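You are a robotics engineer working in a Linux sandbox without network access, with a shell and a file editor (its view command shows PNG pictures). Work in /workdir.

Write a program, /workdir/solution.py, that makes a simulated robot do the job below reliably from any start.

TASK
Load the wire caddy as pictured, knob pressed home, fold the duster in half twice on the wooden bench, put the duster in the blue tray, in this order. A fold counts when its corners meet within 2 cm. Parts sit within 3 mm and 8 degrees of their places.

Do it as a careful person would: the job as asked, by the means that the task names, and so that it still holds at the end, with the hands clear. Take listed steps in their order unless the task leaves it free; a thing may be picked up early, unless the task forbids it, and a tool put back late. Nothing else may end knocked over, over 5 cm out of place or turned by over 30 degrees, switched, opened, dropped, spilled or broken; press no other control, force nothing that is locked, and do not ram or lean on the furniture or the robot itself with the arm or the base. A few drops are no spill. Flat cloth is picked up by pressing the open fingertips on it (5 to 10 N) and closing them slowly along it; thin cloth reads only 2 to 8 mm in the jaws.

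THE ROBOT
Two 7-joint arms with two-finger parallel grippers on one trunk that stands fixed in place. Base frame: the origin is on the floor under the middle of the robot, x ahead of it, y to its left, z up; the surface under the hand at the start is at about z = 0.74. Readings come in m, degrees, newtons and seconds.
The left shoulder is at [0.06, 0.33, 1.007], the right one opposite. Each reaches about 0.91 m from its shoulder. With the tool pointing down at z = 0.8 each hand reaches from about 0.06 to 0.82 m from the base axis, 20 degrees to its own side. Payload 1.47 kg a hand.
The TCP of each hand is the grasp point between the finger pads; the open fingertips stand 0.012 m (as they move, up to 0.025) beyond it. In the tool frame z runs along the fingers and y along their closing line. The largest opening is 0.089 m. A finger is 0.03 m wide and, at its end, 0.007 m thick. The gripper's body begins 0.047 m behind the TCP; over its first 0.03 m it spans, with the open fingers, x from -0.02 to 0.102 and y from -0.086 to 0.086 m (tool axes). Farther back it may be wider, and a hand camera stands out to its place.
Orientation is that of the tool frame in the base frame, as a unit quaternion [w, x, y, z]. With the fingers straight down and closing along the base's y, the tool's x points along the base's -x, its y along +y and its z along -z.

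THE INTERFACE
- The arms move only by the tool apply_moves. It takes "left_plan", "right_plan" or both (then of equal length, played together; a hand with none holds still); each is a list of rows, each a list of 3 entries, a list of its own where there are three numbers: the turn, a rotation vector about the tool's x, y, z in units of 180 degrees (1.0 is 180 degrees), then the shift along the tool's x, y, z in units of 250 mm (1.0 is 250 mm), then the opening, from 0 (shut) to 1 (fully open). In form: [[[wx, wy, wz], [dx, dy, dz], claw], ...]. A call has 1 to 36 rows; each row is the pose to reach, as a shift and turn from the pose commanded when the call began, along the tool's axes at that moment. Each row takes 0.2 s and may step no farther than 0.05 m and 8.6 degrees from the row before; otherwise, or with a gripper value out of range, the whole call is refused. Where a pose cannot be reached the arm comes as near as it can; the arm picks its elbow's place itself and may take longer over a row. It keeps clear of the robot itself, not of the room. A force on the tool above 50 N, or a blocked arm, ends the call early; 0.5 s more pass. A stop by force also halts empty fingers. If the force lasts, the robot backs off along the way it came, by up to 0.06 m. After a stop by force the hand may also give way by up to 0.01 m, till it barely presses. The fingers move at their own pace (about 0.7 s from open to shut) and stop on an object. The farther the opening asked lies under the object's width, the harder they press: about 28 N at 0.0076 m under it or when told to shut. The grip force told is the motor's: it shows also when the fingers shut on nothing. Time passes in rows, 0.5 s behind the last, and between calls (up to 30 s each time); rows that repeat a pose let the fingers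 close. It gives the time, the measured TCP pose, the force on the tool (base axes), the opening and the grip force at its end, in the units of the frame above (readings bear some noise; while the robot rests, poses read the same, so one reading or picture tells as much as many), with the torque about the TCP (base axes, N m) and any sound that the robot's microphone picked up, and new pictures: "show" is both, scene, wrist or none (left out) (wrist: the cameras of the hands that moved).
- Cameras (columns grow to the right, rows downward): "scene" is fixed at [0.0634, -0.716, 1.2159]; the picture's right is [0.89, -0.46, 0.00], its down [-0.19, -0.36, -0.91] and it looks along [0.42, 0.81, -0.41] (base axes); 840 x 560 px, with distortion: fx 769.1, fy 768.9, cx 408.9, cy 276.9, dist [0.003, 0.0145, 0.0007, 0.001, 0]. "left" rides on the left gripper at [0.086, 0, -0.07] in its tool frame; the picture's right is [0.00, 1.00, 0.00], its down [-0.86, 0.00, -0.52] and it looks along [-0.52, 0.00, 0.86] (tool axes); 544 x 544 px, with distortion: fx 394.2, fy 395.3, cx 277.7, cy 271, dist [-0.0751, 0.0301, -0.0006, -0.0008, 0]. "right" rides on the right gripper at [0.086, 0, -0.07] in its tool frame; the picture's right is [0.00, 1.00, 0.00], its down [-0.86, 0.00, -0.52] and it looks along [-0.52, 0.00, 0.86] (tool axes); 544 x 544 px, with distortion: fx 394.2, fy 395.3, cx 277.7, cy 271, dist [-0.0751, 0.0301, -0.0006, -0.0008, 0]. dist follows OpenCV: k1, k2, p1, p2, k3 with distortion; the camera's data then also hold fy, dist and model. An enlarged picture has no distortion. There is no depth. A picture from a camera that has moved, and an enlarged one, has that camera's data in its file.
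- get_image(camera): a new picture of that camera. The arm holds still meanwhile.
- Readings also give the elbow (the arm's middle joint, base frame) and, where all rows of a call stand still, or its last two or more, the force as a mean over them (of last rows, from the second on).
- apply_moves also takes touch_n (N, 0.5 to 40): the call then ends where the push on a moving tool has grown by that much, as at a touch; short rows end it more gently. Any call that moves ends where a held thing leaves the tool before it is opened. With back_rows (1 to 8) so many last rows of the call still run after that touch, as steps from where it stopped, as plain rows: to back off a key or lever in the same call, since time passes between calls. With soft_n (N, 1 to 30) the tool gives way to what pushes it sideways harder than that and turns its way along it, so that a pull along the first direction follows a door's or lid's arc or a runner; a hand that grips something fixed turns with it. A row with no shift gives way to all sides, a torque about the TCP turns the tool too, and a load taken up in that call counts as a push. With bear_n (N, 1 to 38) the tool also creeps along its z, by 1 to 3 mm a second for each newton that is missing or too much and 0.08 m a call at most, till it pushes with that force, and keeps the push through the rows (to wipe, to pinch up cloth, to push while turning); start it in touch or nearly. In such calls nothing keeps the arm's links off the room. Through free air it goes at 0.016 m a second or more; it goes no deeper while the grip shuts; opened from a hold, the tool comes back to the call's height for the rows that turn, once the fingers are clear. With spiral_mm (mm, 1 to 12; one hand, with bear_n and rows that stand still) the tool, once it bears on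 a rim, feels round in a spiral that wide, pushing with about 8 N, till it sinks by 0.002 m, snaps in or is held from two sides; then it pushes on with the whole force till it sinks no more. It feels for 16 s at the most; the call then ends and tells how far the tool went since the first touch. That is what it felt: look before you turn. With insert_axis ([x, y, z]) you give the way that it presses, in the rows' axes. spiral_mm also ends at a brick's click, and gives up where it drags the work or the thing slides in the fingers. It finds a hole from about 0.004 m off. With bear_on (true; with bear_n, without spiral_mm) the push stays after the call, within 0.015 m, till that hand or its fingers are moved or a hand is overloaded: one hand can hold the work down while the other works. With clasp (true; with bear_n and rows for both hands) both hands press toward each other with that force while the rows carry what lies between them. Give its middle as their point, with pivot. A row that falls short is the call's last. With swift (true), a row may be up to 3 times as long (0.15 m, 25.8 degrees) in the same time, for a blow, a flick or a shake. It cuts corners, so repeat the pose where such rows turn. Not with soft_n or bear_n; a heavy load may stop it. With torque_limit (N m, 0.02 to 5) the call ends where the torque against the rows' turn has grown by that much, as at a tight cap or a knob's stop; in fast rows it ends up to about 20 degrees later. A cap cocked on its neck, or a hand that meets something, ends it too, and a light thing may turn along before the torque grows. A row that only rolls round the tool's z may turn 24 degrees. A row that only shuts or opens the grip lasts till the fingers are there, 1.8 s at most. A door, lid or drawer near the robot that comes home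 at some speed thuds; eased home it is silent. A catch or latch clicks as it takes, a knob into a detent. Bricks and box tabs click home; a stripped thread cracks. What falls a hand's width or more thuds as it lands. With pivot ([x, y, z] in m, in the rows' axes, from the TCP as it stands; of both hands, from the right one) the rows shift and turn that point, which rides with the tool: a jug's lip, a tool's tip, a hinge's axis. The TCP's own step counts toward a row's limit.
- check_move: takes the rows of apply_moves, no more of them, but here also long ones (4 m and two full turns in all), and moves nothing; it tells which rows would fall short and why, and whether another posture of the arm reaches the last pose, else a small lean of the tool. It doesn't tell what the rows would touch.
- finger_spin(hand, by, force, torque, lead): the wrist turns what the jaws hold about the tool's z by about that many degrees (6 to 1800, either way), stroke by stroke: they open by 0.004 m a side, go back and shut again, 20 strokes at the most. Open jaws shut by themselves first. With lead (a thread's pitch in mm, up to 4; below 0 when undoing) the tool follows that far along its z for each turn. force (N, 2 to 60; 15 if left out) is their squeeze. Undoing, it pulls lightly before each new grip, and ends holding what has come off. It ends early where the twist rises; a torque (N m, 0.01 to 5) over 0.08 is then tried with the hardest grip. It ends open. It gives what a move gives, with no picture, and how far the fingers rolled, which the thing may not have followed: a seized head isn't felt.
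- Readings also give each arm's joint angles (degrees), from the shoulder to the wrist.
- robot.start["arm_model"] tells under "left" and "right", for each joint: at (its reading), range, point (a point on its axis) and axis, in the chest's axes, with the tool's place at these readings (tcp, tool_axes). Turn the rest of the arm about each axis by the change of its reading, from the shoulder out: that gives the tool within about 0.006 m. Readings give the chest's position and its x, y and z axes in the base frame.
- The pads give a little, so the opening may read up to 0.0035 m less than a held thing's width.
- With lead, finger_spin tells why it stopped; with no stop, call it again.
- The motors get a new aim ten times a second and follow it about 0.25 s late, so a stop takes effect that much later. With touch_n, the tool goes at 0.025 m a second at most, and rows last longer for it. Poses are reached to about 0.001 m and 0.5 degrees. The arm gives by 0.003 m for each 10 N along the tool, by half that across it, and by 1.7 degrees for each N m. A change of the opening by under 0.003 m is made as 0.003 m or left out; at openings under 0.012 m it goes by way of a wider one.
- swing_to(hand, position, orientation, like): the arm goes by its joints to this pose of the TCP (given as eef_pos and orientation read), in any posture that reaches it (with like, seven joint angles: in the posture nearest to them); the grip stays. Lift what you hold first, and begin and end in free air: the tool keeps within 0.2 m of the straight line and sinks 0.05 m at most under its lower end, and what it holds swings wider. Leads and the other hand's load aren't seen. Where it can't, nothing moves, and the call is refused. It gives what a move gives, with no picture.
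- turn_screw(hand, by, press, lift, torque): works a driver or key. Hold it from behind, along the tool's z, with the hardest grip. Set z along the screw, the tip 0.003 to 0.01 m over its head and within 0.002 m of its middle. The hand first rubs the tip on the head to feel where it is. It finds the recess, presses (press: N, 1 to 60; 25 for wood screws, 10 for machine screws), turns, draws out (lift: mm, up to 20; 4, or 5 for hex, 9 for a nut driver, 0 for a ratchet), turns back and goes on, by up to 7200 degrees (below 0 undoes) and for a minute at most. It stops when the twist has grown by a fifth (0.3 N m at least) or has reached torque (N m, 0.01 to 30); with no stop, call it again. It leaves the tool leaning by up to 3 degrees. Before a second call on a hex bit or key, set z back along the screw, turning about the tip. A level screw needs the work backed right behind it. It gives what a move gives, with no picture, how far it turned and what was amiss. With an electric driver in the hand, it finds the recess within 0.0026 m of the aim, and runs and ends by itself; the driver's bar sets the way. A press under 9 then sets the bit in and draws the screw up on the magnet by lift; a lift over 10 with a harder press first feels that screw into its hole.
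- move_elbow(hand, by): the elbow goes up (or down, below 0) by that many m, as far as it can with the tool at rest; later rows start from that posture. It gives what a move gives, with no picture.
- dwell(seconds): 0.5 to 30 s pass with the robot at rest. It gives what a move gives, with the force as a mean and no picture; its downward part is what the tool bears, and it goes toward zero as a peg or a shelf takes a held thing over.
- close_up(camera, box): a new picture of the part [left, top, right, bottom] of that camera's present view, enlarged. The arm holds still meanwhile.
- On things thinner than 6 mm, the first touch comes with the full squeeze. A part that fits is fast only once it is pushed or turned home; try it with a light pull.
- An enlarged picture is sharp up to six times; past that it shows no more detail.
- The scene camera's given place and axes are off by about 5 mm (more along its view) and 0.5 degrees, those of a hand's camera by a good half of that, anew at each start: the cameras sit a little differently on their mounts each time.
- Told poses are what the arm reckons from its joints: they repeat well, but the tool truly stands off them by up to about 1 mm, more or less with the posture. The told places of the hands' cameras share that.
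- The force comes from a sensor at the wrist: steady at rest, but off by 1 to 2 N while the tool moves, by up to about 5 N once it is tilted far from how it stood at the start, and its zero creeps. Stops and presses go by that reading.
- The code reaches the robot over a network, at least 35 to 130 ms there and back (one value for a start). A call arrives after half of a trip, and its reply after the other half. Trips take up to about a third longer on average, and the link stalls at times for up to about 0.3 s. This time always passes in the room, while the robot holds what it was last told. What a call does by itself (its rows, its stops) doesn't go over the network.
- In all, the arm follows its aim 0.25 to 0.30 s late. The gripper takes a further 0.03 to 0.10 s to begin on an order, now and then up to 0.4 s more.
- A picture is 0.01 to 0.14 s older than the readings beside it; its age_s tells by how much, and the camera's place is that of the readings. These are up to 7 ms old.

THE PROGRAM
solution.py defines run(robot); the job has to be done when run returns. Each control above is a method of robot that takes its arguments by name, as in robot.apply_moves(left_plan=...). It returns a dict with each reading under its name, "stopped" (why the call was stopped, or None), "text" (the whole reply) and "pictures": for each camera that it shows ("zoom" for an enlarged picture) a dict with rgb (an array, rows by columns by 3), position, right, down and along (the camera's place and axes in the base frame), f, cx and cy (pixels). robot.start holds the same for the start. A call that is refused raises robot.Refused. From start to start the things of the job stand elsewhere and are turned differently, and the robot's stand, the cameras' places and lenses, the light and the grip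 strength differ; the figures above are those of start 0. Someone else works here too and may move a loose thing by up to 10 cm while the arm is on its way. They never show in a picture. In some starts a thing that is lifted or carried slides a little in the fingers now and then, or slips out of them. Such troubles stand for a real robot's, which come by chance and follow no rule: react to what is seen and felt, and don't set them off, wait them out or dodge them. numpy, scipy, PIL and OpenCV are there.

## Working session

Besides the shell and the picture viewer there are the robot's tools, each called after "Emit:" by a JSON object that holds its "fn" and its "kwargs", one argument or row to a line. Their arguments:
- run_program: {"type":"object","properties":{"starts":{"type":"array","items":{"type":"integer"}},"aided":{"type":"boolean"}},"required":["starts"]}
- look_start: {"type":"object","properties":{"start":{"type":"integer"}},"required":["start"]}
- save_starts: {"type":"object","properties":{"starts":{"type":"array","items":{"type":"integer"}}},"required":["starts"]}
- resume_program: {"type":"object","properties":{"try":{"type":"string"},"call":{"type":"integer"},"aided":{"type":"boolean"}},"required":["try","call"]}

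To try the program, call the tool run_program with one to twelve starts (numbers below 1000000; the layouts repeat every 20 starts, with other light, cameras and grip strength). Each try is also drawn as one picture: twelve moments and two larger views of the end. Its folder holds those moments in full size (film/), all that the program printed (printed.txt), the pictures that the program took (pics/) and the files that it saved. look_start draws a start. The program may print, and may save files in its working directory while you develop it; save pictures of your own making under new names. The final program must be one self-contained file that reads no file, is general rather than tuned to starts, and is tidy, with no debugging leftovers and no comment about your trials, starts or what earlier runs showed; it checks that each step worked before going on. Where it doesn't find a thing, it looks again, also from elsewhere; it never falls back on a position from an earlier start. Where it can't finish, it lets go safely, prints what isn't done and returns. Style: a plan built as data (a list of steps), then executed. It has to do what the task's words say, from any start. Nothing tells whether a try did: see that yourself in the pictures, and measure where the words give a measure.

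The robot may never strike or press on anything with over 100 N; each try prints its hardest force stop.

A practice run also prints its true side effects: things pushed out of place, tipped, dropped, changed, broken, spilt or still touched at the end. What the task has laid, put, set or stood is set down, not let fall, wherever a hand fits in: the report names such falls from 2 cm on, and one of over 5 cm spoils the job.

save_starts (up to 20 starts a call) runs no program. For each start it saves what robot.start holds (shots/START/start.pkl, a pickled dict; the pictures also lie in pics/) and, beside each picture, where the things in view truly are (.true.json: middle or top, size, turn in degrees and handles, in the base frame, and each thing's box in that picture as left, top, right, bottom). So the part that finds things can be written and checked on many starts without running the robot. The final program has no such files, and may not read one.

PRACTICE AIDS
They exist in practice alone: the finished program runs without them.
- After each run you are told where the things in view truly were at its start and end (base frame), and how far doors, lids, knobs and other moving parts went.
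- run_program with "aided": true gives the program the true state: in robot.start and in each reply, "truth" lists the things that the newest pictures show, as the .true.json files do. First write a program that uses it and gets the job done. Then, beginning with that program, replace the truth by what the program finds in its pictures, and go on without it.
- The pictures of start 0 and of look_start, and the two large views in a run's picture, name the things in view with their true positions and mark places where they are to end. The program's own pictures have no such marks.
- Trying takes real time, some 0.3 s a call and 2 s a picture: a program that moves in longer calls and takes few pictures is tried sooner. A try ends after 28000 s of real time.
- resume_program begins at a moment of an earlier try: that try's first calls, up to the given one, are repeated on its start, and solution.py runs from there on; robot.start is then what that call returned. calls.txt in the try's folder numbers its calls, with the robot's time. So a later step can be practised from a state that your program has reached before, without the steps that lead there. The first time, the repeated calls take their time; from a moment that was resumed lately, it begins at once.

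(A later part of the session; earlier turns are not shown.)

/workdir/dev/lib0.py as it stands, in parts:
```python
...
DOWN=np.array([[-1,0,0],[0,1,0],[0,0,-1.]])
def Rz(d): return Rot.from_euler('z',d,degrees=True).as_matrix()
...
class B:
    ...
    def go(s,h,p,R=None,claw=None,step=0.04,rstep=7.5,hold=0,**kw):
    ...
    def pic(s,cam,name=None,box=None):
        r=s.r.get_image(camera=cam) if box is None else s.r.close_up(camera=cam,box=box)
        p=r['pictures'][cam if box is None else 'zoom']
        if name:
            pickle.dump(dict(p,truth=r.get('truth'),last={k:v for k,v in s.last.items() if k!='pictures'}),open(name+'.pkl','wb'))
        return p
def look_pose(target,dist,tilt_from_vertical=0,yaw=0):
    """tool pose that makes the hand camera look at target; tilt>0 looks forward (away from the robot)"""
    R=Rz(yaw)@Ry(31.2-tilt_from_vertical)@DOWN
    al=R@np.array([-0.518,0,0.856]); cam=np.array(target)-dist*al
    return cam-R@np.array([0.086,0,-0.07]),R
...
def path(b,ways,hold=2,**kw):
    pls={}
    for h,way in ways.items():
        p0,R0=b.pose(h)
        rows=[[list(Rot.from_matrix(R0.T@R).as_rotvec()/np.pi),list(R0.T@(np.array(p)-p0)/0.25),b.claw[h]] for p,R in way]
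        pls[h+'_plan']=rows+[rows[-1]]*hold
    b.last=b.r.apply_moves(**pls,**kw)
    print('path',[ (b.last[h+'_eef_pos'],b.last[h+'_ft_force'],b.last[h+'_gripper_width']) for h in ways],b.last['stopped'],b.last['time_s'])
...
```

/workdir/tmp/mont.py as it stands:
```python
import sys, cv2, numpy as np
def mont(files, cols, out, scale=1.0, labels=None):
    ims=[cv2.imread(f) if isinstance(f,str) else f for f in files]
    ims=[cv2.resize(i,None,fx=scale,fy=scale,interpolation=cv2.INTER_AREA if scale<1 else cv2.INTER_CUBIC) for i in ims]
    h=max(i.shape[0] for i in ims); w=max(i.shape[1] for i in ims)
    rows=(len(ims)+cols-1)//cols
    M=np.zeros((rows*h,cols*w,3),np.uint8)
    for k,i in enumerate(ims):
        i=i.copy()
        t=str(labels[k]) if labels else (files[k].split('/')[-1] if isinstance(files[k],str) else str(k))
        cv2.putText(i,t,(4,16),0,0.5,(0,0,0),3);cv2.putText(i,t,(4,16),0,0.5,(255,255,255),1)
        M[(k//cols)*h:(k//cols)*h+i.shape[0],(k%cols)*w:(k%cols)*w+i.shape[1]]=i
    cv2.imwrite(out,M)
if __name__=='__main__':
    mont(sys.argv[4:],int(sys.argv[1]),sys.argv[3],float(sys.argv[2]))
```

View /workdir/tmp/a.png

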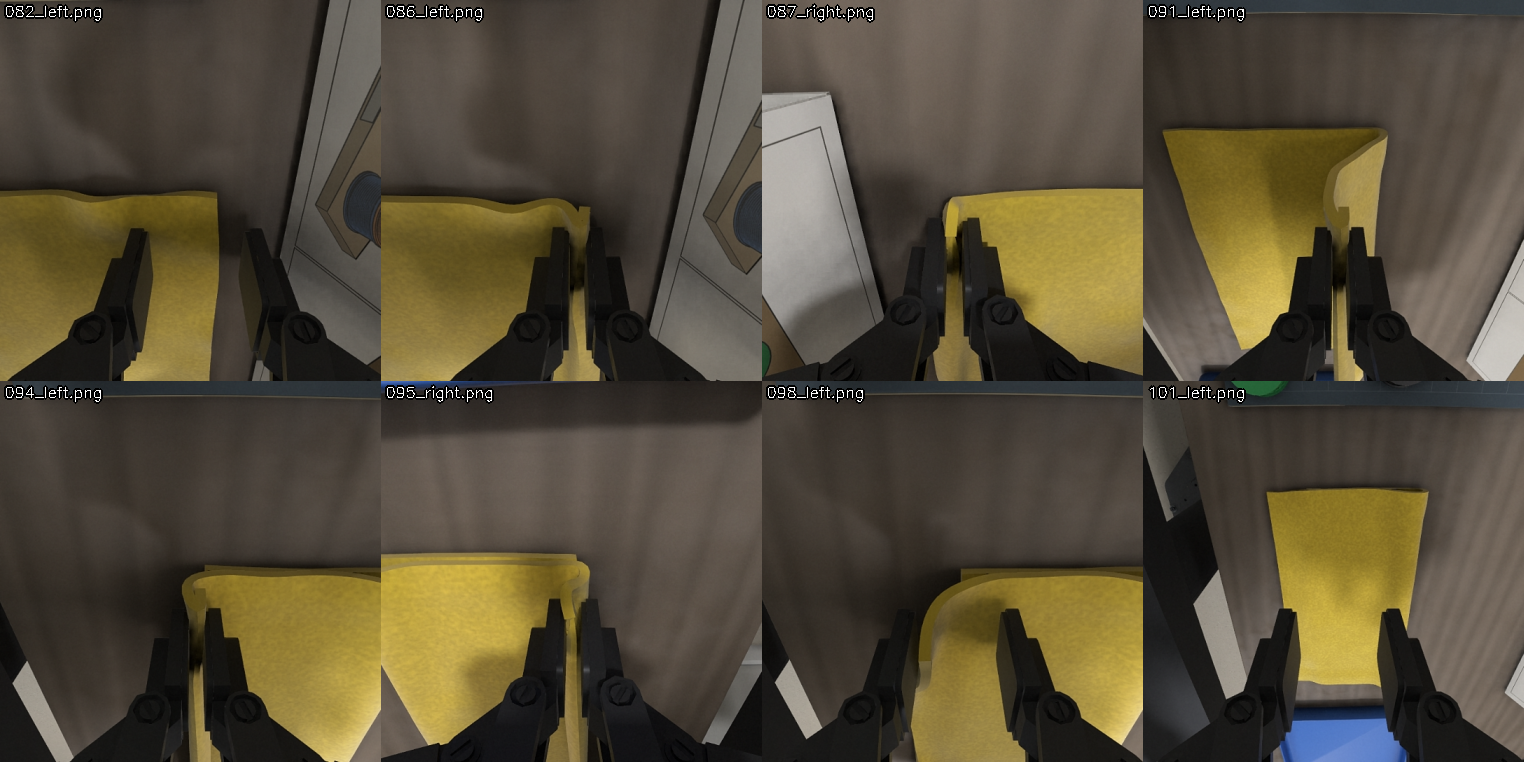

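View /workdir/tmp/b.png

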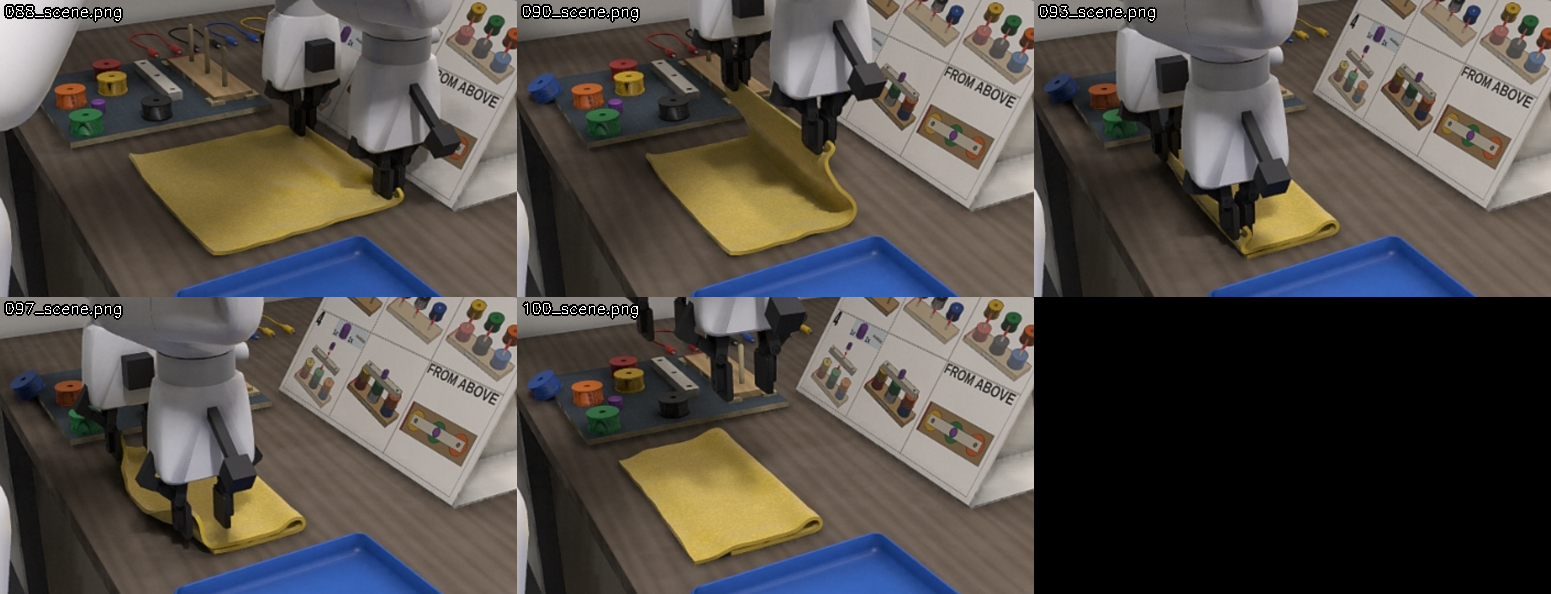

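```bash
cd /workdir; python3 -c "
import pickle
for i in range(20):
    s=pickle.load(open(f'shots/{i}/start.pkl','rb'))
    print(i,s['left_joint angles'],s['left_orientation'],s['right_joint angles'],s['right_orientation'],round(s['left']['f']) if 'left' in s else '', s['right']['f'], s['left']['dist'], s['left']['rgb'].shape,s['left']['model'])
"
cat dev/lib0.py > solution.py; cat >> solution.py <<'E'
def run(robot):
    b=B(robot); t0=time.time()
    T=robot.start['truth']
    get=lambda n:[t for t in T if t['name']==n]
    bo=np.array(get('wire caddy board')[0]['centre']); cad=bo+[0.105,0,0.05]
    p,R=look_pose(bo+[-0.04,0,0],0.42,8,-90)
    b.go('left',p,R,hold=1); b.pic('left','survey'); print(b.last['text'])
    T=b.r.get_image(camera='left')['truth']
    p,R=look_pose(cad,0.22,31.2,-90)
    b.go('left',p,R,hold=1); b.pic('left','cad90')
    p,R=look_pose(cad,0.22,31.2,-20)
    b.go('left',p,R,hold=1); b.pic('left','cad20')
    things=[t for t in get('wire reel') if t['tilt']>0][:1]+get('knob')+get('top bar')
    for k,t in enumerate(things):
        c=np.array(t['centre'])
        b.go('left',c+[0,0,0.11],Rz(-90)@DOWN,hold=1); b.pic('left','part%d'%k)
    print('real',time.time()-t0)
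E
```

```text
Traceback (most recent call last):
  File "<string>", line 5, in <module>
    print(i,s['left_joint angles'],s['left_orientation'],s['right_joint angles'],s['right_orientation'],round(s['left']['f']) if 'left' in s else '', s['right']['f'], s['left']['dist'], s['left']['rgb'].shape,s['left']['model'])
                                                                                                                                                      ~^^^^^^^^^
KeyError: 'right'
```

Emit:
{"fn": "run_program", "kwargs": {
  "starts": [1,6,7,15],
  "aided": true
}}

```text
start 1: the program ran to its end; ended at 16 s after 13 calls; force stops 0; side effects: none; picture: runs/005_start1/film.png
truly, at the start (base frame, m): wire reel middle [0.408, 0.429, 0.763], turned -90.0 degrees; wire reel middle [0.449, 0.491, 0.759], turned -2.0 degrees; wire reel middle [0.408, 0.345, 0.763], turned -90.0 degrees; wire reel middle [0.373, 0.247, 0.763], turned 178.0 degrees; wire reel middle [0.299, 0.364, 0.763], turned 95.0 degrees; top bar middle [0.469, 0.367, 0.758], turned -90.0 degrees; knob middle [0.365, 0.489, 0.75], turned 2.0 degrees; duster middle [0.46, 0.051, 0.758], its own corners [[0.4, 0.065, 0.743], [0.442, -0.017, 0.743], [0.553, -0.031, 0.743], [0.481, 0.2, 0.746]], 44% lying open; wooden bench top [0.645, 0.065, 0.74], turned -90.0 degrees; blue tray top [0.398, -0.299, 0.744], turned -88.0 degrees; red plug middle [0.519, 0.526, 0.746], turned -1.0 degrees; red plug middle [0.561, 0.526, 0.746], turned -179.0 degrees; wire caddy board middle [0.44, 0.345, 0.748], turned -90.0 degrees; wire caddy middle [0.545, 0.345, 0.793], turned -90.0 degrees; black plug middle [0.594, 0.526, 0.746], turned -1.0 degrees; red lead middle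 [0.54, 0.608, 0.743]
truly, at the end (base frame, m): wire reel middle [0.408, 0.429, 0.763], turned -90.0 degrees; wire reel middle [0.449, 0.491, 0.759], turned -2.0 degrees; wire reel middle [0.279, 0.463, 0.759], turned -16.0 degrees; wire reel middle [0.408, 0.345, 0.763], turned -90.0 degrees; wire reel middle [0.373, 0.247, 0.763], turned 178.0 degrees; wire reel middle [0.299, 0.364, 0.763], turned 95.0 degrees; top bar middle [0.469, 0.367, 0.758], turned -90.0 degrees; knob middle [0.365, 0.489, 0.75], turned 2.0 degrees; duster middle [0.46, 0.051, 0.758], its own corners [[0.4, 0.065, 0.743], [0.442, -0.017, 0.743], [0.553, -0.031, 0.743], [0.481, 0.2, 0.746]], 44% lying open; wooden bench top [0.645, 0.065, 0.74], turned -90.0 degrees; blue tray top [0.398, -0.299, 0.744], turned -88.0 degrees; wire caddy board middle [0.44, 0.345, 0.748], turned -90.0 degrees; wire caddy middle [0.545, 0.345, 0.793], turned -90.0 degrees; red plug middle [0.519, 0.526, 0.746], turned -1.0 degrees; red plug middle [0.561, 0.526, 0.746], turned -179.0 degrees; red lead middle [0.54, 0.608, 0.743]
go left [0.4    0.3519 1.0659] -> [0.4    0.3514 1.0662] F [-0.2, 0.2, 0.2] w 0.0888 None t 3.5
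time_s: 3.5
left_eef_pos: [0.4, 0.3514, 1.0662]
left_orientation: [-0.141, 0.693, 0.693, 0.142]
left_ft_force: [-0.2, 0.2, 0.2]
left_torque: [-0.05, -0.03, -0.01]
left_gripper_width: 0.0888
left_grip_force: 0.2
left_joint angles: [-49.7, -41.3, 44.9, 128.2, 5.3, 78.7, 77.6]
left_elbow: [-0.0191, 0.18, 1.252]
right_eef_pos: [0.462, -0.0234, 1.0416]
right_orientation: [0.0, 0.0, 1.0, 0.0]
right_ft_force: [-0.1, 0.0, -0.1]
right_torque: [0.0, -0.02, -0.01]
right_gripper_width: 0.0888
right_grip_force: 0.1
right_joint angles: [29.0, 5.2, 8.8, 98.5, -0.8, 76.3, -142.1]
right_elbow: [0.1251, -0.285, 1.2941]
left joints allow a turn about the tool's z of: [280.0, -160.0]
chest position: [0.0, 0.0001, 1.007]
chest axes: [[1.0, 0.0, 0.0], [0.0, 1.0, 0.0], [0.0, 0.0, 1.0]]
head pan, tilt: [4.5, 57.7]
go left [0.545  0.373  0.9163] -> [0.5451 0.3736 0.9165] F [0.1, 0.2, 0.4] w 0.0888 None t 6.1
go left [0.5187 0.3546 0.9163] -> [0.5185 0.3547 0.9156] F [-0.8, 0.2, 0.3] w 0.0888 None t 9.1
go left [0.449 0.491 0.869] -> [0.4485 0.4904 0.8689] F [-0.4, -0.2, 0.2] w 0.0888 None t 12.1
go left [0.365 0.489 0.86 ] -> [0.3653 0.4888 0.8601] F [-0.5, -0.1, 0.7] w 0.0888 None t 13.8
go left [0.469 0.367 0.868] -> [0.4682 0.3665 0.8676] F [-0.4, 0.6, 0.2] w 0.0888 None t 15.9
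real 30.246551752090454

start 6: the program ran to its end; ended at 16 s after 13 calls; force stops 0; side effects: none; picture: runs/005_start6/film.png
truly, at the start (base frame, m): wire reel middle [0.408, 0.529, 0.763], turned -90.0 degrees; wire reel middle [0.432, 0.345, 0.763], turned -145.0 degrees; wire reel middle [0.343, 0.588, 0.76], turned -42.0 degrees; wire reel middle [0.408, 0.445, 0.763], turned -90.0 degrees; wire reel middle [0.299, 0.357, 0.763], turned 57.0 degrees; wire reel middle [0.317, 0.469, 0.763], turned -100.0 degrees; top bar middle [0.469, 0.467, 0.758], turned -90.0 degrees; knob middle [0.522, 0.316, 0.759], turned 46.0 degrees; duster middle [0.46, 0.151, 0.758], its own corners [[0.4, 0.165, 0.743], [0.442, 0.083, 0.743], [0.553, 0.069, 0.743], [0.481, 0.3, 0.746]], 44% lying open; wooden bench top [0.645, 0.165, 0.74], turned -90.0 degrees; blue tray top [0.383, -0.193, 0.744], turned -92.0 degrees; wire caddy leaflet middle [0.716, 0.169, 0.873], turned -93.0 degrees; blue tray middle [0.383, -0.193, 0.752], turned -92.0 degrees; wire caddy board middle [0.44, 0.445, 0.748], turned -90.0 degrees; wire caddy middle [0.545, 0.445, 0.793], turned -90.0 degrees
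truly, at the end (base frame, m): wire reel middle [0.408, 0.529, 0.763], turned -90.0 degrees; wire reel middle [0.432, 0.345, 0.763], turned -145.0 degrees; wire reel middle [0.343, 0.588, 0.76], turned -42.0 degrees; wire reel middle [0.408, 0.445, 0.763], turned -90.0 degrees; wire reel middle [0.299, 0.357, 0.763], turned 57.0 degrees; wire reel middle [0.317, 0.469, 0.763], turned -100.0 degrees; top bar middle [0.469, 0.467, 0.758], turned -90.0 degrees; knob middle [0.522, 0.316, 0.759], turned 46.0 degrees; duster middle [0.46, 0.151, 0.758], its own corners [[0.4, 0.165, 0.743], [0.442, 0.083, 0.743], [0.553, 0.069, 0.743], [0.481, 0.3, 0.746]], 44% lying open; wooden bench top [0.645, 0.165, 0.74], turned -90.0 degrees; blue tray top [0.383, -0.193, 0.744], turned -92.0 degrees; wire caddy board middle [0.44, 0.445, 0.748], turned -90.0 degrees; wire caddy middle [0.545, 0.445, 0.793], turned -90.0 degrees; red plug middle [0.519, 0.626, 0.746], turned -1.0 degrees; red plug middle [0.561, 0.626, 0.746], turned -179.0 degrees; black plug middle [0.594, 0.626, 0.746], turned -1.0 degrees
go left [0.4    0.4519 1.0659] -> [0.4001 0.4515 1.0664] F [0.2, -0.1, -0.4] w 0.0888 None t 3.5
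time_s: 3.5
left_eef_pos: [0.4001, 0.4515, 1.0664]
left_orientation: [-0.143, 0.692, 0.693, 0.141]
left_ft_force: [0.2, -0.1, -0.4]
left_torque: [0.02, 0.02, 0.01]
left_gripper_width: 0.0888
left_grip_force: 0.2
left_joint angles: [-48.2, -33.7, 33.0, 130.4, -4.7, 71.4, 72.6]
left_elbow: [-0.003, 0.2169, 1.275]
right_eef_pos: [0.4544, 0.086, 1.0035]
right_orientation: [0.0, -0.001, 1.0, 0.0]
right_ft_force: [0.4, -0.2, 0.2]
right_torque: [0.02, 0.06, 0.0]
right_gripper_width: 0.0888
right_grip_force: 0.0
right_joint angles: [42.8, 19.4, 4.6, 86.0, -1.6, 74.7, -132.5]
right_elbow: [0.1651, -0.227, 1.266]
left joints allow a turn about the tool's z of: [270.0, -150.0]
chest position: [-0.0, -0.0001, 1.0071]
chest axes: [[1.0, -0.0001, 0.0], [0.0001, 1.0, 0.0], [0.0, 0.0, 1.0]]
go left [0.545  0.473  0.9163] -> [0.5458 0.4728 0.9158] F [0.2, 0.0, 0.2] w 0.0888 None t 5.6
go left [0.5187 0.4546 0.9163] -> [0.5184 0.4549 0.9168] F [0.4, 0.1, 0.0] w 0.0888 None t 8.4
go left [0.343 0.588 0.87 ] -> [0.3428 0.5881 0.8709] F [-0.1, -0.4, -0.1] w 0.0888 None t 11.3
go left [0.522 0.316 0.869] -> [0.5215 0.3154 0.8676] F [0.1, 0.1, -0.1] w 0.0888 None t 14.0
go left [0.469 0.467 0.868] -> [0.4695 0.4675 0.868 ] F [-0.1, -0.1, -0.2] w 0.0888 None t 15.8
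real 26.811316967010498

start 7: the program ran to its end; ended at 16 s after 13 calls; force stops 0; side effects: none; picture: runs/005_start7/film.png
truly, at the start (base frame, m): wire reel middle [0.558, 0.529, 0.763], turned -90.0 degrees; wire reel middle [0.647, 0.298, 0.759], turned 176.0 degrees; wire reel middle [0.429, 0.582, 0.759], turned -40.0 degrees; wire reel middle [0.558, 0.445, 0.763], turned -90.0 degrees; wire reel middle [0.468, 0.299, 0.759], turned 143.0 degrees; wire reel middle [0.449, 0.454, 0.763], turned 35.0 degrees; top bar middle [0.619, 0.467, 0.758], turned -90.0 degrees; knob middle [0.529, 0.287, 0.75], turned 170.0 degrees; duster middle [0.61, 0.15, 0.758], its own corners [[0.55, 0.165, 0.743], [0.592, 0.083, 0.743], [0.704, 0.068, 0.743], [0.627, 0.282, 0.762]], 44% lying open; wooden bench top [0.795, 0.165, 0.74], turned -90.0 degrees; blue tray top [0.544, -0.212, 0.744], turned -94.0 degrees; blue tray middle [0.544, -0.212, 0.752], turned -94.0 degrees; wire caddy leaflet middle [0.859, 0.175, 0.873], turned -92.0 degrees; wire caddy board middle [0.59, 0.445, 0.748], turned -90.0 degrees
truly, at the end (base frame, m): wire reel middle [0.558, 0.529, 0.763], turned -90.0 degrees; wire reel middle [0.647, 0.298, 0.759], turned 176.0 degrees; wire reel middle [0.558, 0.445, 0.763], turned -90.0 degrees; wire reel middle [0.468, 0.299, 0.759], turned 143.0 degrees; wire reel middle [0.449, 0.454, 0.763], turned 35.0 degrees; top bar middle [0.619, 0.467, 0.758], turned -90.0 degrees; knob middle [0.529, 0.287, 0.75], turned 170.0 degrees; duster middle [0.61, 0.15, 0.758], its own corners [[0.55, 0.165, 0.743], [0.592, 0.083, 0.743], [0.704, 0.068, 0.743], [0.627, 0.282, 0.762]], 44% lying open; wooden bench top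 [0.795, 0.165, 0.74], turned -90.0 degrees; blue tray top [0.544, -0.212, 0.744], turned -94.0 degrees; wire caddy board middle [0.59, 0.445, 0.748], turned -90.0 degrees; wire caddy middle [0.695, 0.445, 0.793], turned -90.0 degrees; red plug middle [0.711, 0.626, 0.746], turned -179.0 degrees; black plug middle [0.744, 0.626, 0.746], turned -1.0 degrees; black plug middle [0.786, 0.626, 0.746], turned -179.0 degrees; red lead middle [0.69, 0.708, 0.743]
go left [0.55   0.4519 1.0659] -> [0.5504 0.4513 1.0663] F [-0.6, -0.6, 0.4] w 0.0888 None t 3.5
time_s: 3.5
left_eef_pos: [0.5504, 0.4513, 1.0663]
left_orientation: [-0.143, 0.693, 0.692, 0.143]
left_ft_force: [-0.6, -0.6, 0.4]
left_torque: [0.06, -0.09, -0.04]
left_gripper_width: 0.0888
left_grip_force: 0.1
left_joint angles: [-51.1, 3.3, 49.0, 101.0, -26.6, 77.2, 93.8]
left_elbow: [0.123, 0.3449, 1.2969]
right_eef_pos: [0.5354, -0.0187, 1.0337]
right_orientation: [0.001, 0.001, 1.0, -0.001]
right_ft_force: [0.3, 0.3, -0.1]
right_torque: [-0.05, 0.04, 0.01]
right_gripper_width: 0.0888
right_grip_force: 0.0
right_joint angles: [12.5, 19.7, 26.1, 82.7, -8.8, 79.6, -141.1]
right_elbow: [0.195, -0.2771, 1.2668]
left joints allow a turn about the tool's z of: [270.0, -80.0]
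chest position: [0.0001, 0.0, 1.0072]
chest axes: [[1.0, 0.0, 0.0], [0.0, 1.0, 0.0], [0.0, 0.0, 1.0]]
go left [0.695  0.473  0.9163] -> [0.695  0.4737 0.917 ] F [0.1, -0.5, 0.3] w 0.0888 None t 5.9
go left [0.6687 0.4546 0.9163] -> [0.6681 0.4545 0.9156] F [-0.3, 0.0, -0.1] w 0.0888 None t 8.9
go left [0.647 0.298 0.869] -> [0.647  0.2976 0.8691] F [0.2, 0.3, -0.1] w 0.0888 None t 11.8
go left [0.529 0.287 0.86 ] -> [0.5291 0.2867 0.8602] F [-0.1, -0.2, 0.3] w 0.0888 None t 13.4
go left [0.619 0.467 0.868] -> [0.6184 0.4677 0.8661] F [-0.1, 0.0, -0.3] w 0.0888 None t 15.6
real 29.81423783302307

start 15: the program ran to its end; ended at 12 s after 13 calls; force stops 0; side effects: none; picture: runs/005_start15/film.png
truly, at the start (base frame, m): wire reel middle [0.395, 0.406, 0.763], turned -34.0 degrees; wire reel middle [0.437, 0.177, 0.763], turned 165.0 degrees; wire reel middle [0.296, 0.385, 0.763], turned -137.0 degrees; wire reel middle [0.408, 0.295, 0.763], turned -90.0 degrees; wire reel middle [0.279, 0.177, 0.76], turned 52.0 degrees; wire reel middle [0.367, 0.148, 0.759], turned 96.0 degrees; top bar middle [0.47, 0.369, 0.758], turned 81.0 degrees; knob middle [0.352, 0.203, 0.759], turned 69.0 degrees; duster middle [0.46, 0.001, 0.758], its own corners [[0.4, 0.015, 0.743], [0.442, -0.067, 0.743], [0.553, -0.081, 0.743], [0.481, 0.15, 0.746]], 44% lying open; wooden bench top [0.645, 0.015, 0.74], turned -90.0 degrees; blue tray top [0.398, -0.336, 0.744], turned -82.0 degrees; wire caddy leaflet middle [0.712, 0.073, 0.873], turned -93.0 degrees; wire caddy board middle [0.44, 0.295, 0.748], turned -90.0 degrees; wire caddy middle [0.545, 0.295, 0.793], turned -90.0 degrees; red plug middle [0.519, 0.476, 0.746], turned -1.0 degrees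; blue tray middle [0.398, -0.336, 0.752], turned -82.0 degrees
truly, at the end (base frame, m): wire reel middle [0.395, 0.406, 0.763], turned -34.0 degrees; wire reel middle [0.437, 0.177, 0.763], turned 165.0 degrees; wire reel middle [0.296, 0.385, 0.763], turned -137.0 degrees; wire reel middle [0.408, 0.295, 0.763], turned -90.0 degrees; wire reel middle [0.279, 0.177, 0.76], turned 52.0 degrees; wire reel middle [0.367, 0.148, 0.759], turned 96.0 degrees; top bar middle [0.47, 0.369, 0.758], turned 81.0 degrees; knob middle [0.352, 0.203, 0.759], turned 69.0 degrees; duster middle [0.46, 0.001, 0.758], its own corners [[0.4, 0.015, 0.743], [0.442, -0.067, 0.743], [0.553, -0.081, 0.743], [0.481, 0.15, 0.746]], 44% lying open; wooden bench top [0.645, 0.015, 0.74], turned -90.0 degrees; blue tray top [0.398, -0.336, 0.744], turned -82.0 degrees; wire caddy board middle [0.44, 0.295, 0.748], turned -90.0 degrees; wire caddy middle [0.545, 0.295, 0.793], turned -90.0 degrees; wire caddy leaflet middle [0.712, 0.073, 0.873], turned -93.0 degrees; red plug middle [0.519, 0.476, 0.746], turned -1.0 degrees; red plug middle [0.561, 0.476, 0.746], turned -179.0 degrees
go left [0.4    0.3019 1.0659] -> [0.3962 0.2986 1.0691] F [0.1, -0.1, 0.3] w 0.0888 None t 3.2
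time_s: 3.2
left_eef_pos: [0.3962, 0.2986, 1.0691]
left_orientation: [-0.128, 0.628, 0.757, 0.13]
left_ft_force: [0.1, -0.1, 0.3]
left_torque: [-0.01, 0.01, 0.0]
left_gripper_width: 0.0888
left_grip_force: 0.2
left_joint angles: [140.8, -88.1, -38.7, 111.4, -63.8, 156.5, -175.3]
left_elbow: [0.307, 0.4889, 1.0578]
left hand out of reach, approached as far as the arm can: row 12 (row 12: the arm would meet the robot's body; short by 0.002 m and 4.0 degrees)
right_eef_pos: [0.4613, -0.0349, 1.0407]
right_orientation: [0.0, 0.0, 1.0, 0.0]
right_ft_force: [0.2, -0.1, -0.2]
right_torque: [0.01, 0.03, 0.0]
right_gripper_width: 0.0888
right_grip_force: 0.1
right_joint angles: [26.6, 3.7, 10.1, 100.5, -0.7, 75.9, -143.2]
right_elbow: [0.119, -0.29, 1.296]
left joints allow a turn about the tool's z of: [0.0, -360.0]
chest position: [-0.0, 0.0001, 1.007]
chest axes: [[1.0, -0.0001, 0.0], [0.0001, 1.0, 0.0], [0.0, 0.0, 1.0]]
go left [0.545  0.323  0.9163] -> [0.396  0.2991 1.0694] F [0.0, 0.0, -0.1] w 0.0888 None t 4.2
go left [0.5187 0.3046 0.9163] -> [0.5191 0.3041 0.9162] F [0.0, 0.2, 0.1] w 0.0888 None t 6.9
go left [0.279 0.177 0.87 ] -> [0.2787 0.1766 0.8694] F [0.2, 0.0, -0.2] w 0.0888 None t 9.8
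go left [0.352 0.203 0.869] -> [0.3017 0.1842 0.8704] F [0.0, 0.1, 0.0] w 0.0888 None t 10.7
go left [0.47  0.369 0.868] -> [0.3019 0.185  0.8704] F [-0.1, -0.1, 0.1] w 0.0888 None t 11.6
real 25.130600929260254
```

```bash
cd /workdir; ls -ld --time-style=full-iso runs/*; grep -h -E '^(go|real)' runs/00[5-8]*/printed.txt
```

```text
drwxr-xr-x 4 agent agent 4096 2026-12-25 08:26:11.418958101 +0000 runs/002_start0
drwxr-xr-x 4 agent agent 4096 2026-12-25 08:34:13.366974711 +0000 runs/003_start0
drwxr-xr-x 4 agent agent 4096 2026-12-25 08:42:55.274992698 +0000 runs/004_start0
drwxr-xr-x 4 agent agent 4096 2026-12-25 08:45:57.790998989 +0000 runs/005_start1
drwxr-xr-x 4 agent agent 4096 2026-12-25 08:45:55.822998921 +0000 runs/005_start15
drwxr-xr-x 4 agent agent 4096 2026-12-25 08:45:55.494998909 +0000 runs/005_start6
drwxr-xr-x 4 agent agent 4096 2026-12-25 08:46:01.494999116 +0000 runs/005_start7
go left [0.4    0.3519 1.0659] -> [0.4    0.3514 1.0662] F [-0.2, 0.2, 0.2] w 0.0888 None t 3.5
go left [0.545  0.373  0.9163] -> [0.5451 0.3736 0.9165] F [0.1, 0.2, 0.4] w 0.0888 None t 6.1
go left [0.5187 0.3546 0.9163] -> [0.5185 0.3547 0.9156] F [-0.8, 0.2, 0.3] w 0.0888 None t 9.1
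go left [0.449 0.491 0.869] -> [0.4485 0.4904 0.8689] F [-0.4, -0.2, 0.2] w 0.0888 None t 12.1
go left [0.365 0.489 0.86 ] -> [0.3653 0.4888 0.8601] F [-0.5, -0.1, 0.7] w 0.0888 None t 13.8
go left [0.469 0.367 0.868] -> [0.4682 0.3665 0.8676] F [-0.4, 0.6, 0.2] w 0.0888 None t 15.9
real 30.246551752090454
go left [0.4    0.3019 1.0659] -> [0.3962 0.2986 1.0691] F [0.1, -0.1, 0.3] w 0.0888 None t 3.2
go left [0.545  0.323  0.9163] -> [0.396  0.2991 1.0694] F [0.0, 0.0, -0.1] w 0.0888 None t 4.2
go left [0.5187 0.3046 0.9163] -> [0.5191 0.3041 0.9162] F [0.0, 0.2, 0.1] w 0.0888 None t 6.9
go left [0.279 0.177 0.87 ] -> [0.2787 0.1766 0.8694] F [0.2, 0.0, -0.2] w 0.0888 None t 9.8
go left [0.352 0.203 0.869] -> [0.3017 0.1842 0.8704] F [0.0, 0.1, 0.0] w 0.0888 None t 10.7
go left [0.47  0.369 0.868] -> [0.3019 0.185  0.8704] F [-0.1, -0.1, 0.1] w 0.0888 None t 11.6
real 25.130600929260254
go left [0.4    0.4519 1.0659] -> [0.4001 0.4515 1.0664] F [0.2, -0.1, -0.4] w 0.0888 None t 3.5
go left [0.545  0.473  0.9163] -> [0.5458 0.4728 0.9158] F [0.2, 0.0, 0.2] w 0.0888 None t 5.6
go left [0.5187 0.4546 0.9163] -> [0.5184 0.4549 0.9168] F [0.4, 0.1, 0.0] w 0.0888 None t 8.4
go left [0.343 0.588 0.87 ] -> [0.3428 0.5881 0.8709] F [-0.1, -0.4, -0.1] w 0.0888 None t 11.3
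go left [0.522 0.316 0.869] -> [0.5215 0.3154 0.8676] F [0.1, 0.1, -0.1] w 0.0888 None t 14.0
go left [0.469 0.467 0.868] -> [0.4695 0.4675 0.868 ] F [-0.1, -0.1, -0.2] w 0.0888 None t 15.8
real 26.811316967010498
go left [0.55   0.4519 1.0659] -> [0.5504 0.4513 1.0663] F [-0.6, -0.6, 0.4] w 0.0888 None t 3.5
go left [0.695  0.473  0.9163] -> [0.695  0.4737 0.917 ] F [0.1, -0.5, 0.3] w 0.0888 None t 5.9
go left [0.6687 0.4546 0.9163] -> [0.6681 0.4545 0.9156] F [-0.3, 0.0, -0.1] w 0.0888 None t 8.9
go left [0.647 0.298 0.869] -> [0.647  0.2976 0.8691] F [0.2, 0.3, -0.1] w 0.0888 None t 11.8
go left [0.529 0.287 0.86 ] -> [0.5291 0.2867 0.8602] F [-0.1, -0.2, 0.3] w 0.0888 None t 13.4
go left [0.619 0.467 0.868] -> [0.6184 0.4677 0.8661] F [-0.1, 0.0, -0.3] w 0.0888 None t 15.6
real 29.81423783302307
```

```bash
cd /workdir; python3 -c "
import pickle
for i in range(20):
    s=pickle.load(open(f'shots/{i}/start.pkl','rb'))
    P=s.get('pictures',s)
    print(i,s['left_joint angles'],s['left_orientation'],s['right_joint angles'],[ (k,round(P[k]['f'])) for k in ('left','right','scene') if k in P], 'pictures' in s, s.get('head pan, tilt'))
print(s.keys())
"
python3 - <<'E'
import sys,pickle; sys.path.insert(0,'/workdir/tmp')
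from mont import *
L=[];lab=[]
for s in (1,7):
  for n in ('survey','cad90','cad20','part0','part1','part2'):
    L.append(pickle.load(open(f'/workdir/runs/005_start{s}/{n}.pkl','rb'))['rgb'][...,::-1]); lab.append(f'{s} {n}')
mont(L,3,'/workdir/tmp/a.png',1,lab)
E
```

```text
0 [-30.2, -23.5, 11.9, 117.8, 4.7, 85.3, 160.4] [0.0, 0.0, 1.0, 0.0] [42.2, 18.1, 4.4, 82.2, -1.4, 79.8, -133.5] [('left', 394), ('right', 394), ('scene', 769)] True None
1 [-88.1, -22.3, 57.4, 118.0, 19.3, 75.4, 142.3] [-0.001, -0.002, 1.0, -0.001] [29.0, 5.2, 8.8, 98.5, -0.8, 76.3, -142.1] [('left', 394), ('right', 394), ('scene', 357)] True [4.5, 57.7]
2 [-49.6, -16.7, 15.4, 111.4, 4.4, 84.6, 144.9] [0.001, -0.001, 1.0, 0.001] [41.3, 16.7, 4.2, 84.7, -1.2, 78.6, -134.4] [('left', 394), ('right', 394), ('scene', 740)] True None
3 [-50.4, -23.0, 18.0, 130.0, 7.3, 72.1, 143.9] [0.0, 0.0, 1.0, 0.0] [28.6, 7.0, 10.6, 92.5, -1.3, 80.6, -140.6] [('left', 394), ('right', 394), ('scene', 636)] True None
4 [-41.5, -33.1, 27.7, 123.8, 14.8, 86.3, 161.3] [0.001, -0.001, 1.0, 0.0] [30.1, 10.3, 11.8, 86.7, -2.1, 83.2, -138.1] [('left', 394), ('right', 394), ('scene', 769)] True None
5 [-91.8, 48.4, 113.6, 119.8, -43.4, 86.0, -144.6] [0.0, -0.001, 1.0, 0.0] [36.4, -8.8, 3.8, 106.8, 0.6, 82.0, -139.9] [('left', 394), ('right', 394), ('scene', 585)] True None
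6 [-81.1, -15.4, 8.3, 119.1, 2.3, 76.2, 106.4] [0.0, 0.0, 1.0, 0.0] [42.8, 19.4, 4.6, 86.0, -1.6, 74.7, -132.5] [('left', 394), ('right', 394), ('scene', 630)] True None
7 [-59.4, -40.9, 30.2, 124.0, 19.4, 92.8, 145.2] [0.0, 0.0, 1.0, -0.002] [12.5, 19.7, 26.1, 82.7, -8.8, 79.6, -141.1] [('left', 394), ('right', 394), ('scene', 589)] True None
8 [-60.0, -19.2, 26.1, 115.1, 8.4, 82.3, 143.7] [0.0, 0.0, 1.0, 0.0] [30.8, 10.3, 10.6, 83.8, -1.9, 86.0, -138.6] [('left', 394), ('right', 394), ('scene', 740)] True None
9 [75.4, -43.9, -42.1, 124.4, -27.7, 91.0, -138.1] [0.0, 0.0, 1.0, 0.0] [5.4, 6.8, 23.8, 99.1, -2.8, 74.8, -150.3] [('left', 394), ('right', 394), ('scene', 769)] True None
10 [-75.6, -24.7, 41.9, 116.5, 16.3, 82.7, 141.5] [0.0, 0.0, 1.0, 0.0] [36.1, 11.5, 6.1, 89.1, -1.4, 79.4, -137.5] [('left', 394), ('right', 394), ('scene', 710)] True None
11 [-55.9, -18.9, 34.7, 110.4, 10.7, 85.4, 156.5] [0.0, 0.0, 1.0, 0.0] [5.7, 18.7, 31.4, 83.6, -9.8, 80.4, -142.6] [('left', 394), ('right', 394), ('scene', 769)] True None
12 [-44.2, -27.2, 14.0, 120.0, 6.3, 86.5, 147.9] [0.0, 0.0, 1.0, 0.0] [29.3, 7.8, 9.8, 103.2, -1.5, 69.0, -140.5] [('left', 394), ('right', 394), ('scene', 738)] True None
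13 [-69.7, -18.2, 47.6, 123.5, 14.2, 69.4, 151.2] [0.001, 0.002, 1.0, 0.001] [31.5, 10.1, 9.7, 84.3, -1.8, 85.7, -138.8] [('left', 394), ('right', 394), ('scene', 532)] True None
14 [-57.3, -25.0, 45.2, 122.3, 18.0, 76.6, 160.9] [0.0, -0.001, 1.0, 0.0] [29.1, 0.7, 5.2, 104.9, -0.1, 74.4, -145.9] [('left', 394), ('right', 394), ('scene', 769)] True None
15 [48.8, -36.9, -26.7, 124.3, -15.7, 89.6, -153.1] [0.0, 0.001, 1.0, 0.0] [26.6, 3.7, 10.1, 100.5, -0.7, 75.9, -143.2] [('left', 394), ('right', 394), ('scene', 623)] True None
16 [57.9, -39.9, -31.7, 122.9, -19.7, 92.3, -148.3] [0.001, 0.0, 1.0, -0.001] [27.9, 10.0, 13.5, 97.2, -2.4, 73.1, -138.0] [('left', 394), ('right', 394), ('scene', 763)] True None
17 [-54.5, -15.5, 25.5, 114.4, 6.8, 79.7, 149.0] [0.0, 0.0, 1.0, -0.001] [45.2, 5.4, 4.8, 96.8, -0.5, 77.8, -129.9] [('left', 394), ('right', 394), ('scene', 769)] True None
18 [-51.0, -22.8, 15.0, 118.5, 5.7, 83.7, 142.2] [-0.001, 0.0, 1.0, 0.001] [47.0, 6.4, 3.3, 89.4, -0.4, 84.2, -129.6] [('left', 394), ('right', 394), ('scene', 730)] True None
19 [-38.9, -26.5, 8.1, 121.8, 3.6, 84.5, 148.0] [0.0, -0.001, 1.0, 0.0] [41.8, 18.0, 4.8, 83.4, -1.4, 78.5, -133.4] [('left', 394), ('right', 394), ('scene', 745)] True None
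dict_keys(['stopped', 'text', 'time_s', 'left_eef_pos', 'left_orientation', 'left_ft_force', 'left_torque', 'left_gripper_width', 'left_grip_force', 'left_joint angles', 'left_elbow', 'right_eef_pos', 'right_orientation', 'right_ft_force', 'right_torque', 'right_gripper_width', 'right_grip_force', 'right_joint angles', 'right_elbow', 'chest position', 'chest axes', 'pictures', 'arm_model'])
```

View /workdir/tmp/a.png

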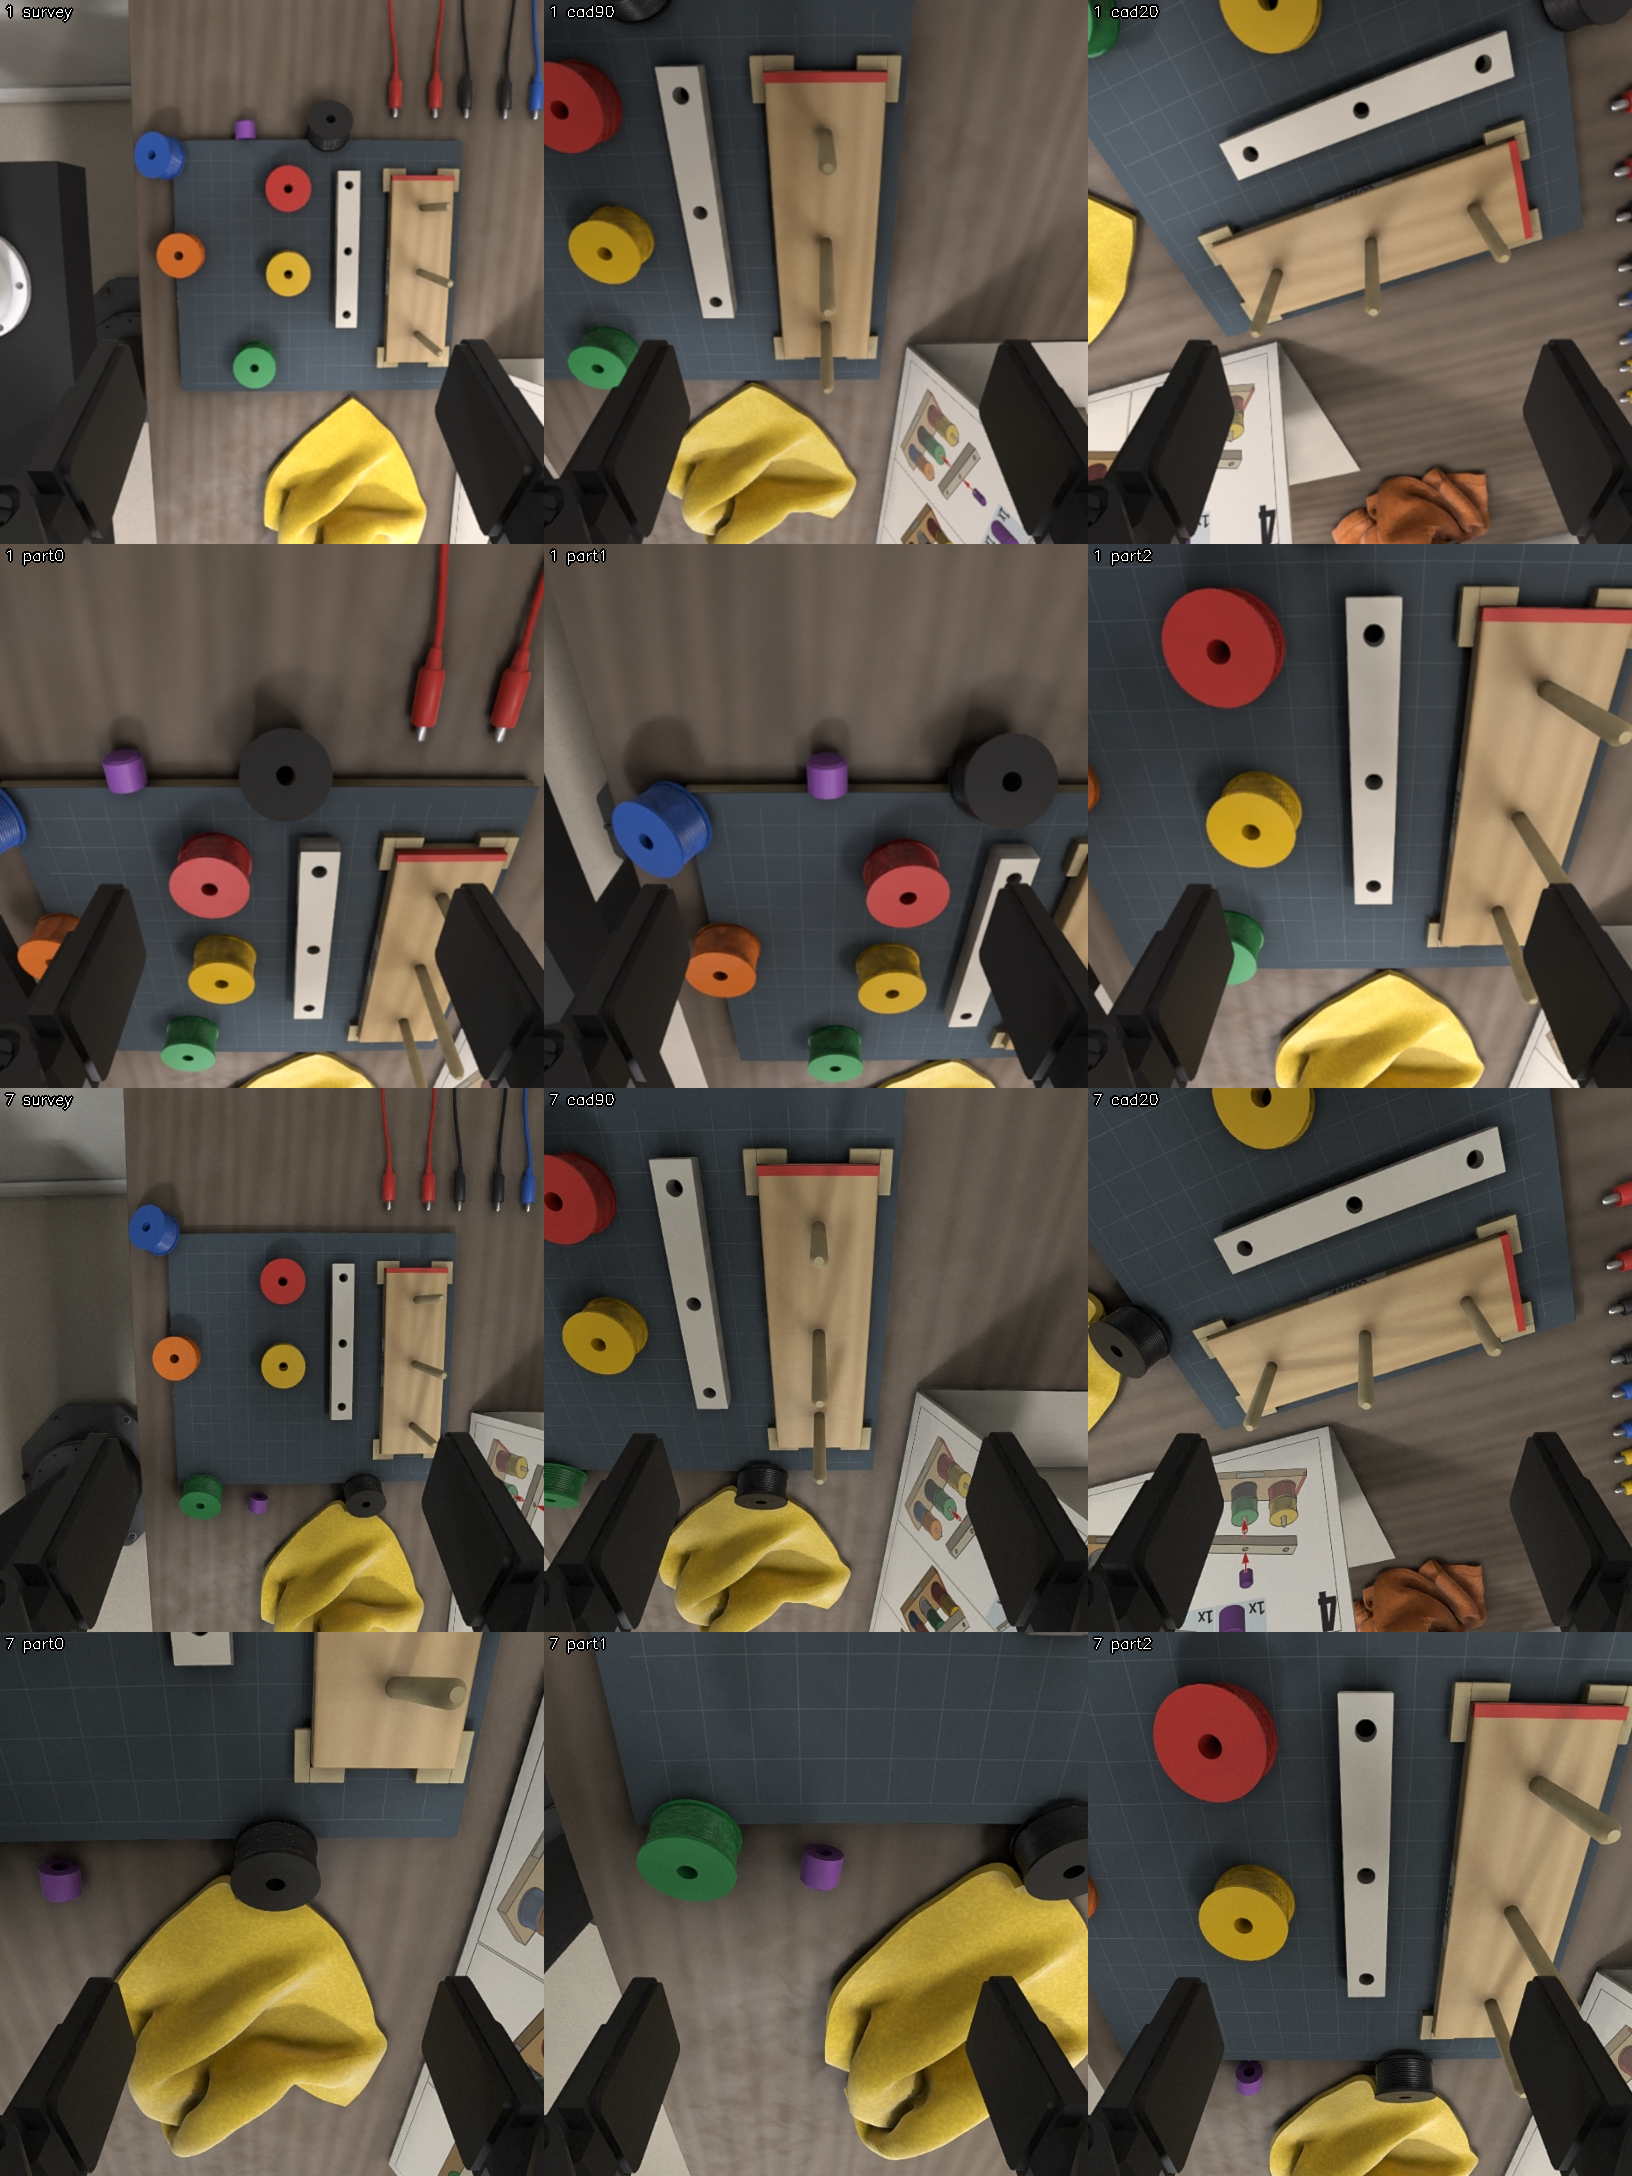

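```bash
cd /workdir; python3 - <<'E'
import sys,pickle; sys.path.insert(0,'/workdir/tmp')
from mont import *
L=[]
for s in (1,7):
  im=np.max([pickle.load(open(f'/workdir/runs/005_start{s}/{n}.pkl','rb'))['rgb'] for n in ('survey','cad90','cad20','part0','part1','part2')],0)[...,::-1]
  im=(255*(im/255.)**0.55).astype(np.uint8)
  L+= [im[320:,:180],im[320:,-180:]]
mont(L,4,'/workdir/tmp/a.png',2.6)
L=[]
for s in range(20):
    P=pickle.load(open(f'shots/{s}/start.pkl','rb'))['pictures']
    L+=[P['left']['rgb'][...,::-1],P['right']['rgb'][...,::-1]]
mont(L,8,'/workdir/tmp/b.png',0.42,[f'{i//2}' for i in range(40)])
E
```

```text
(no output)
```

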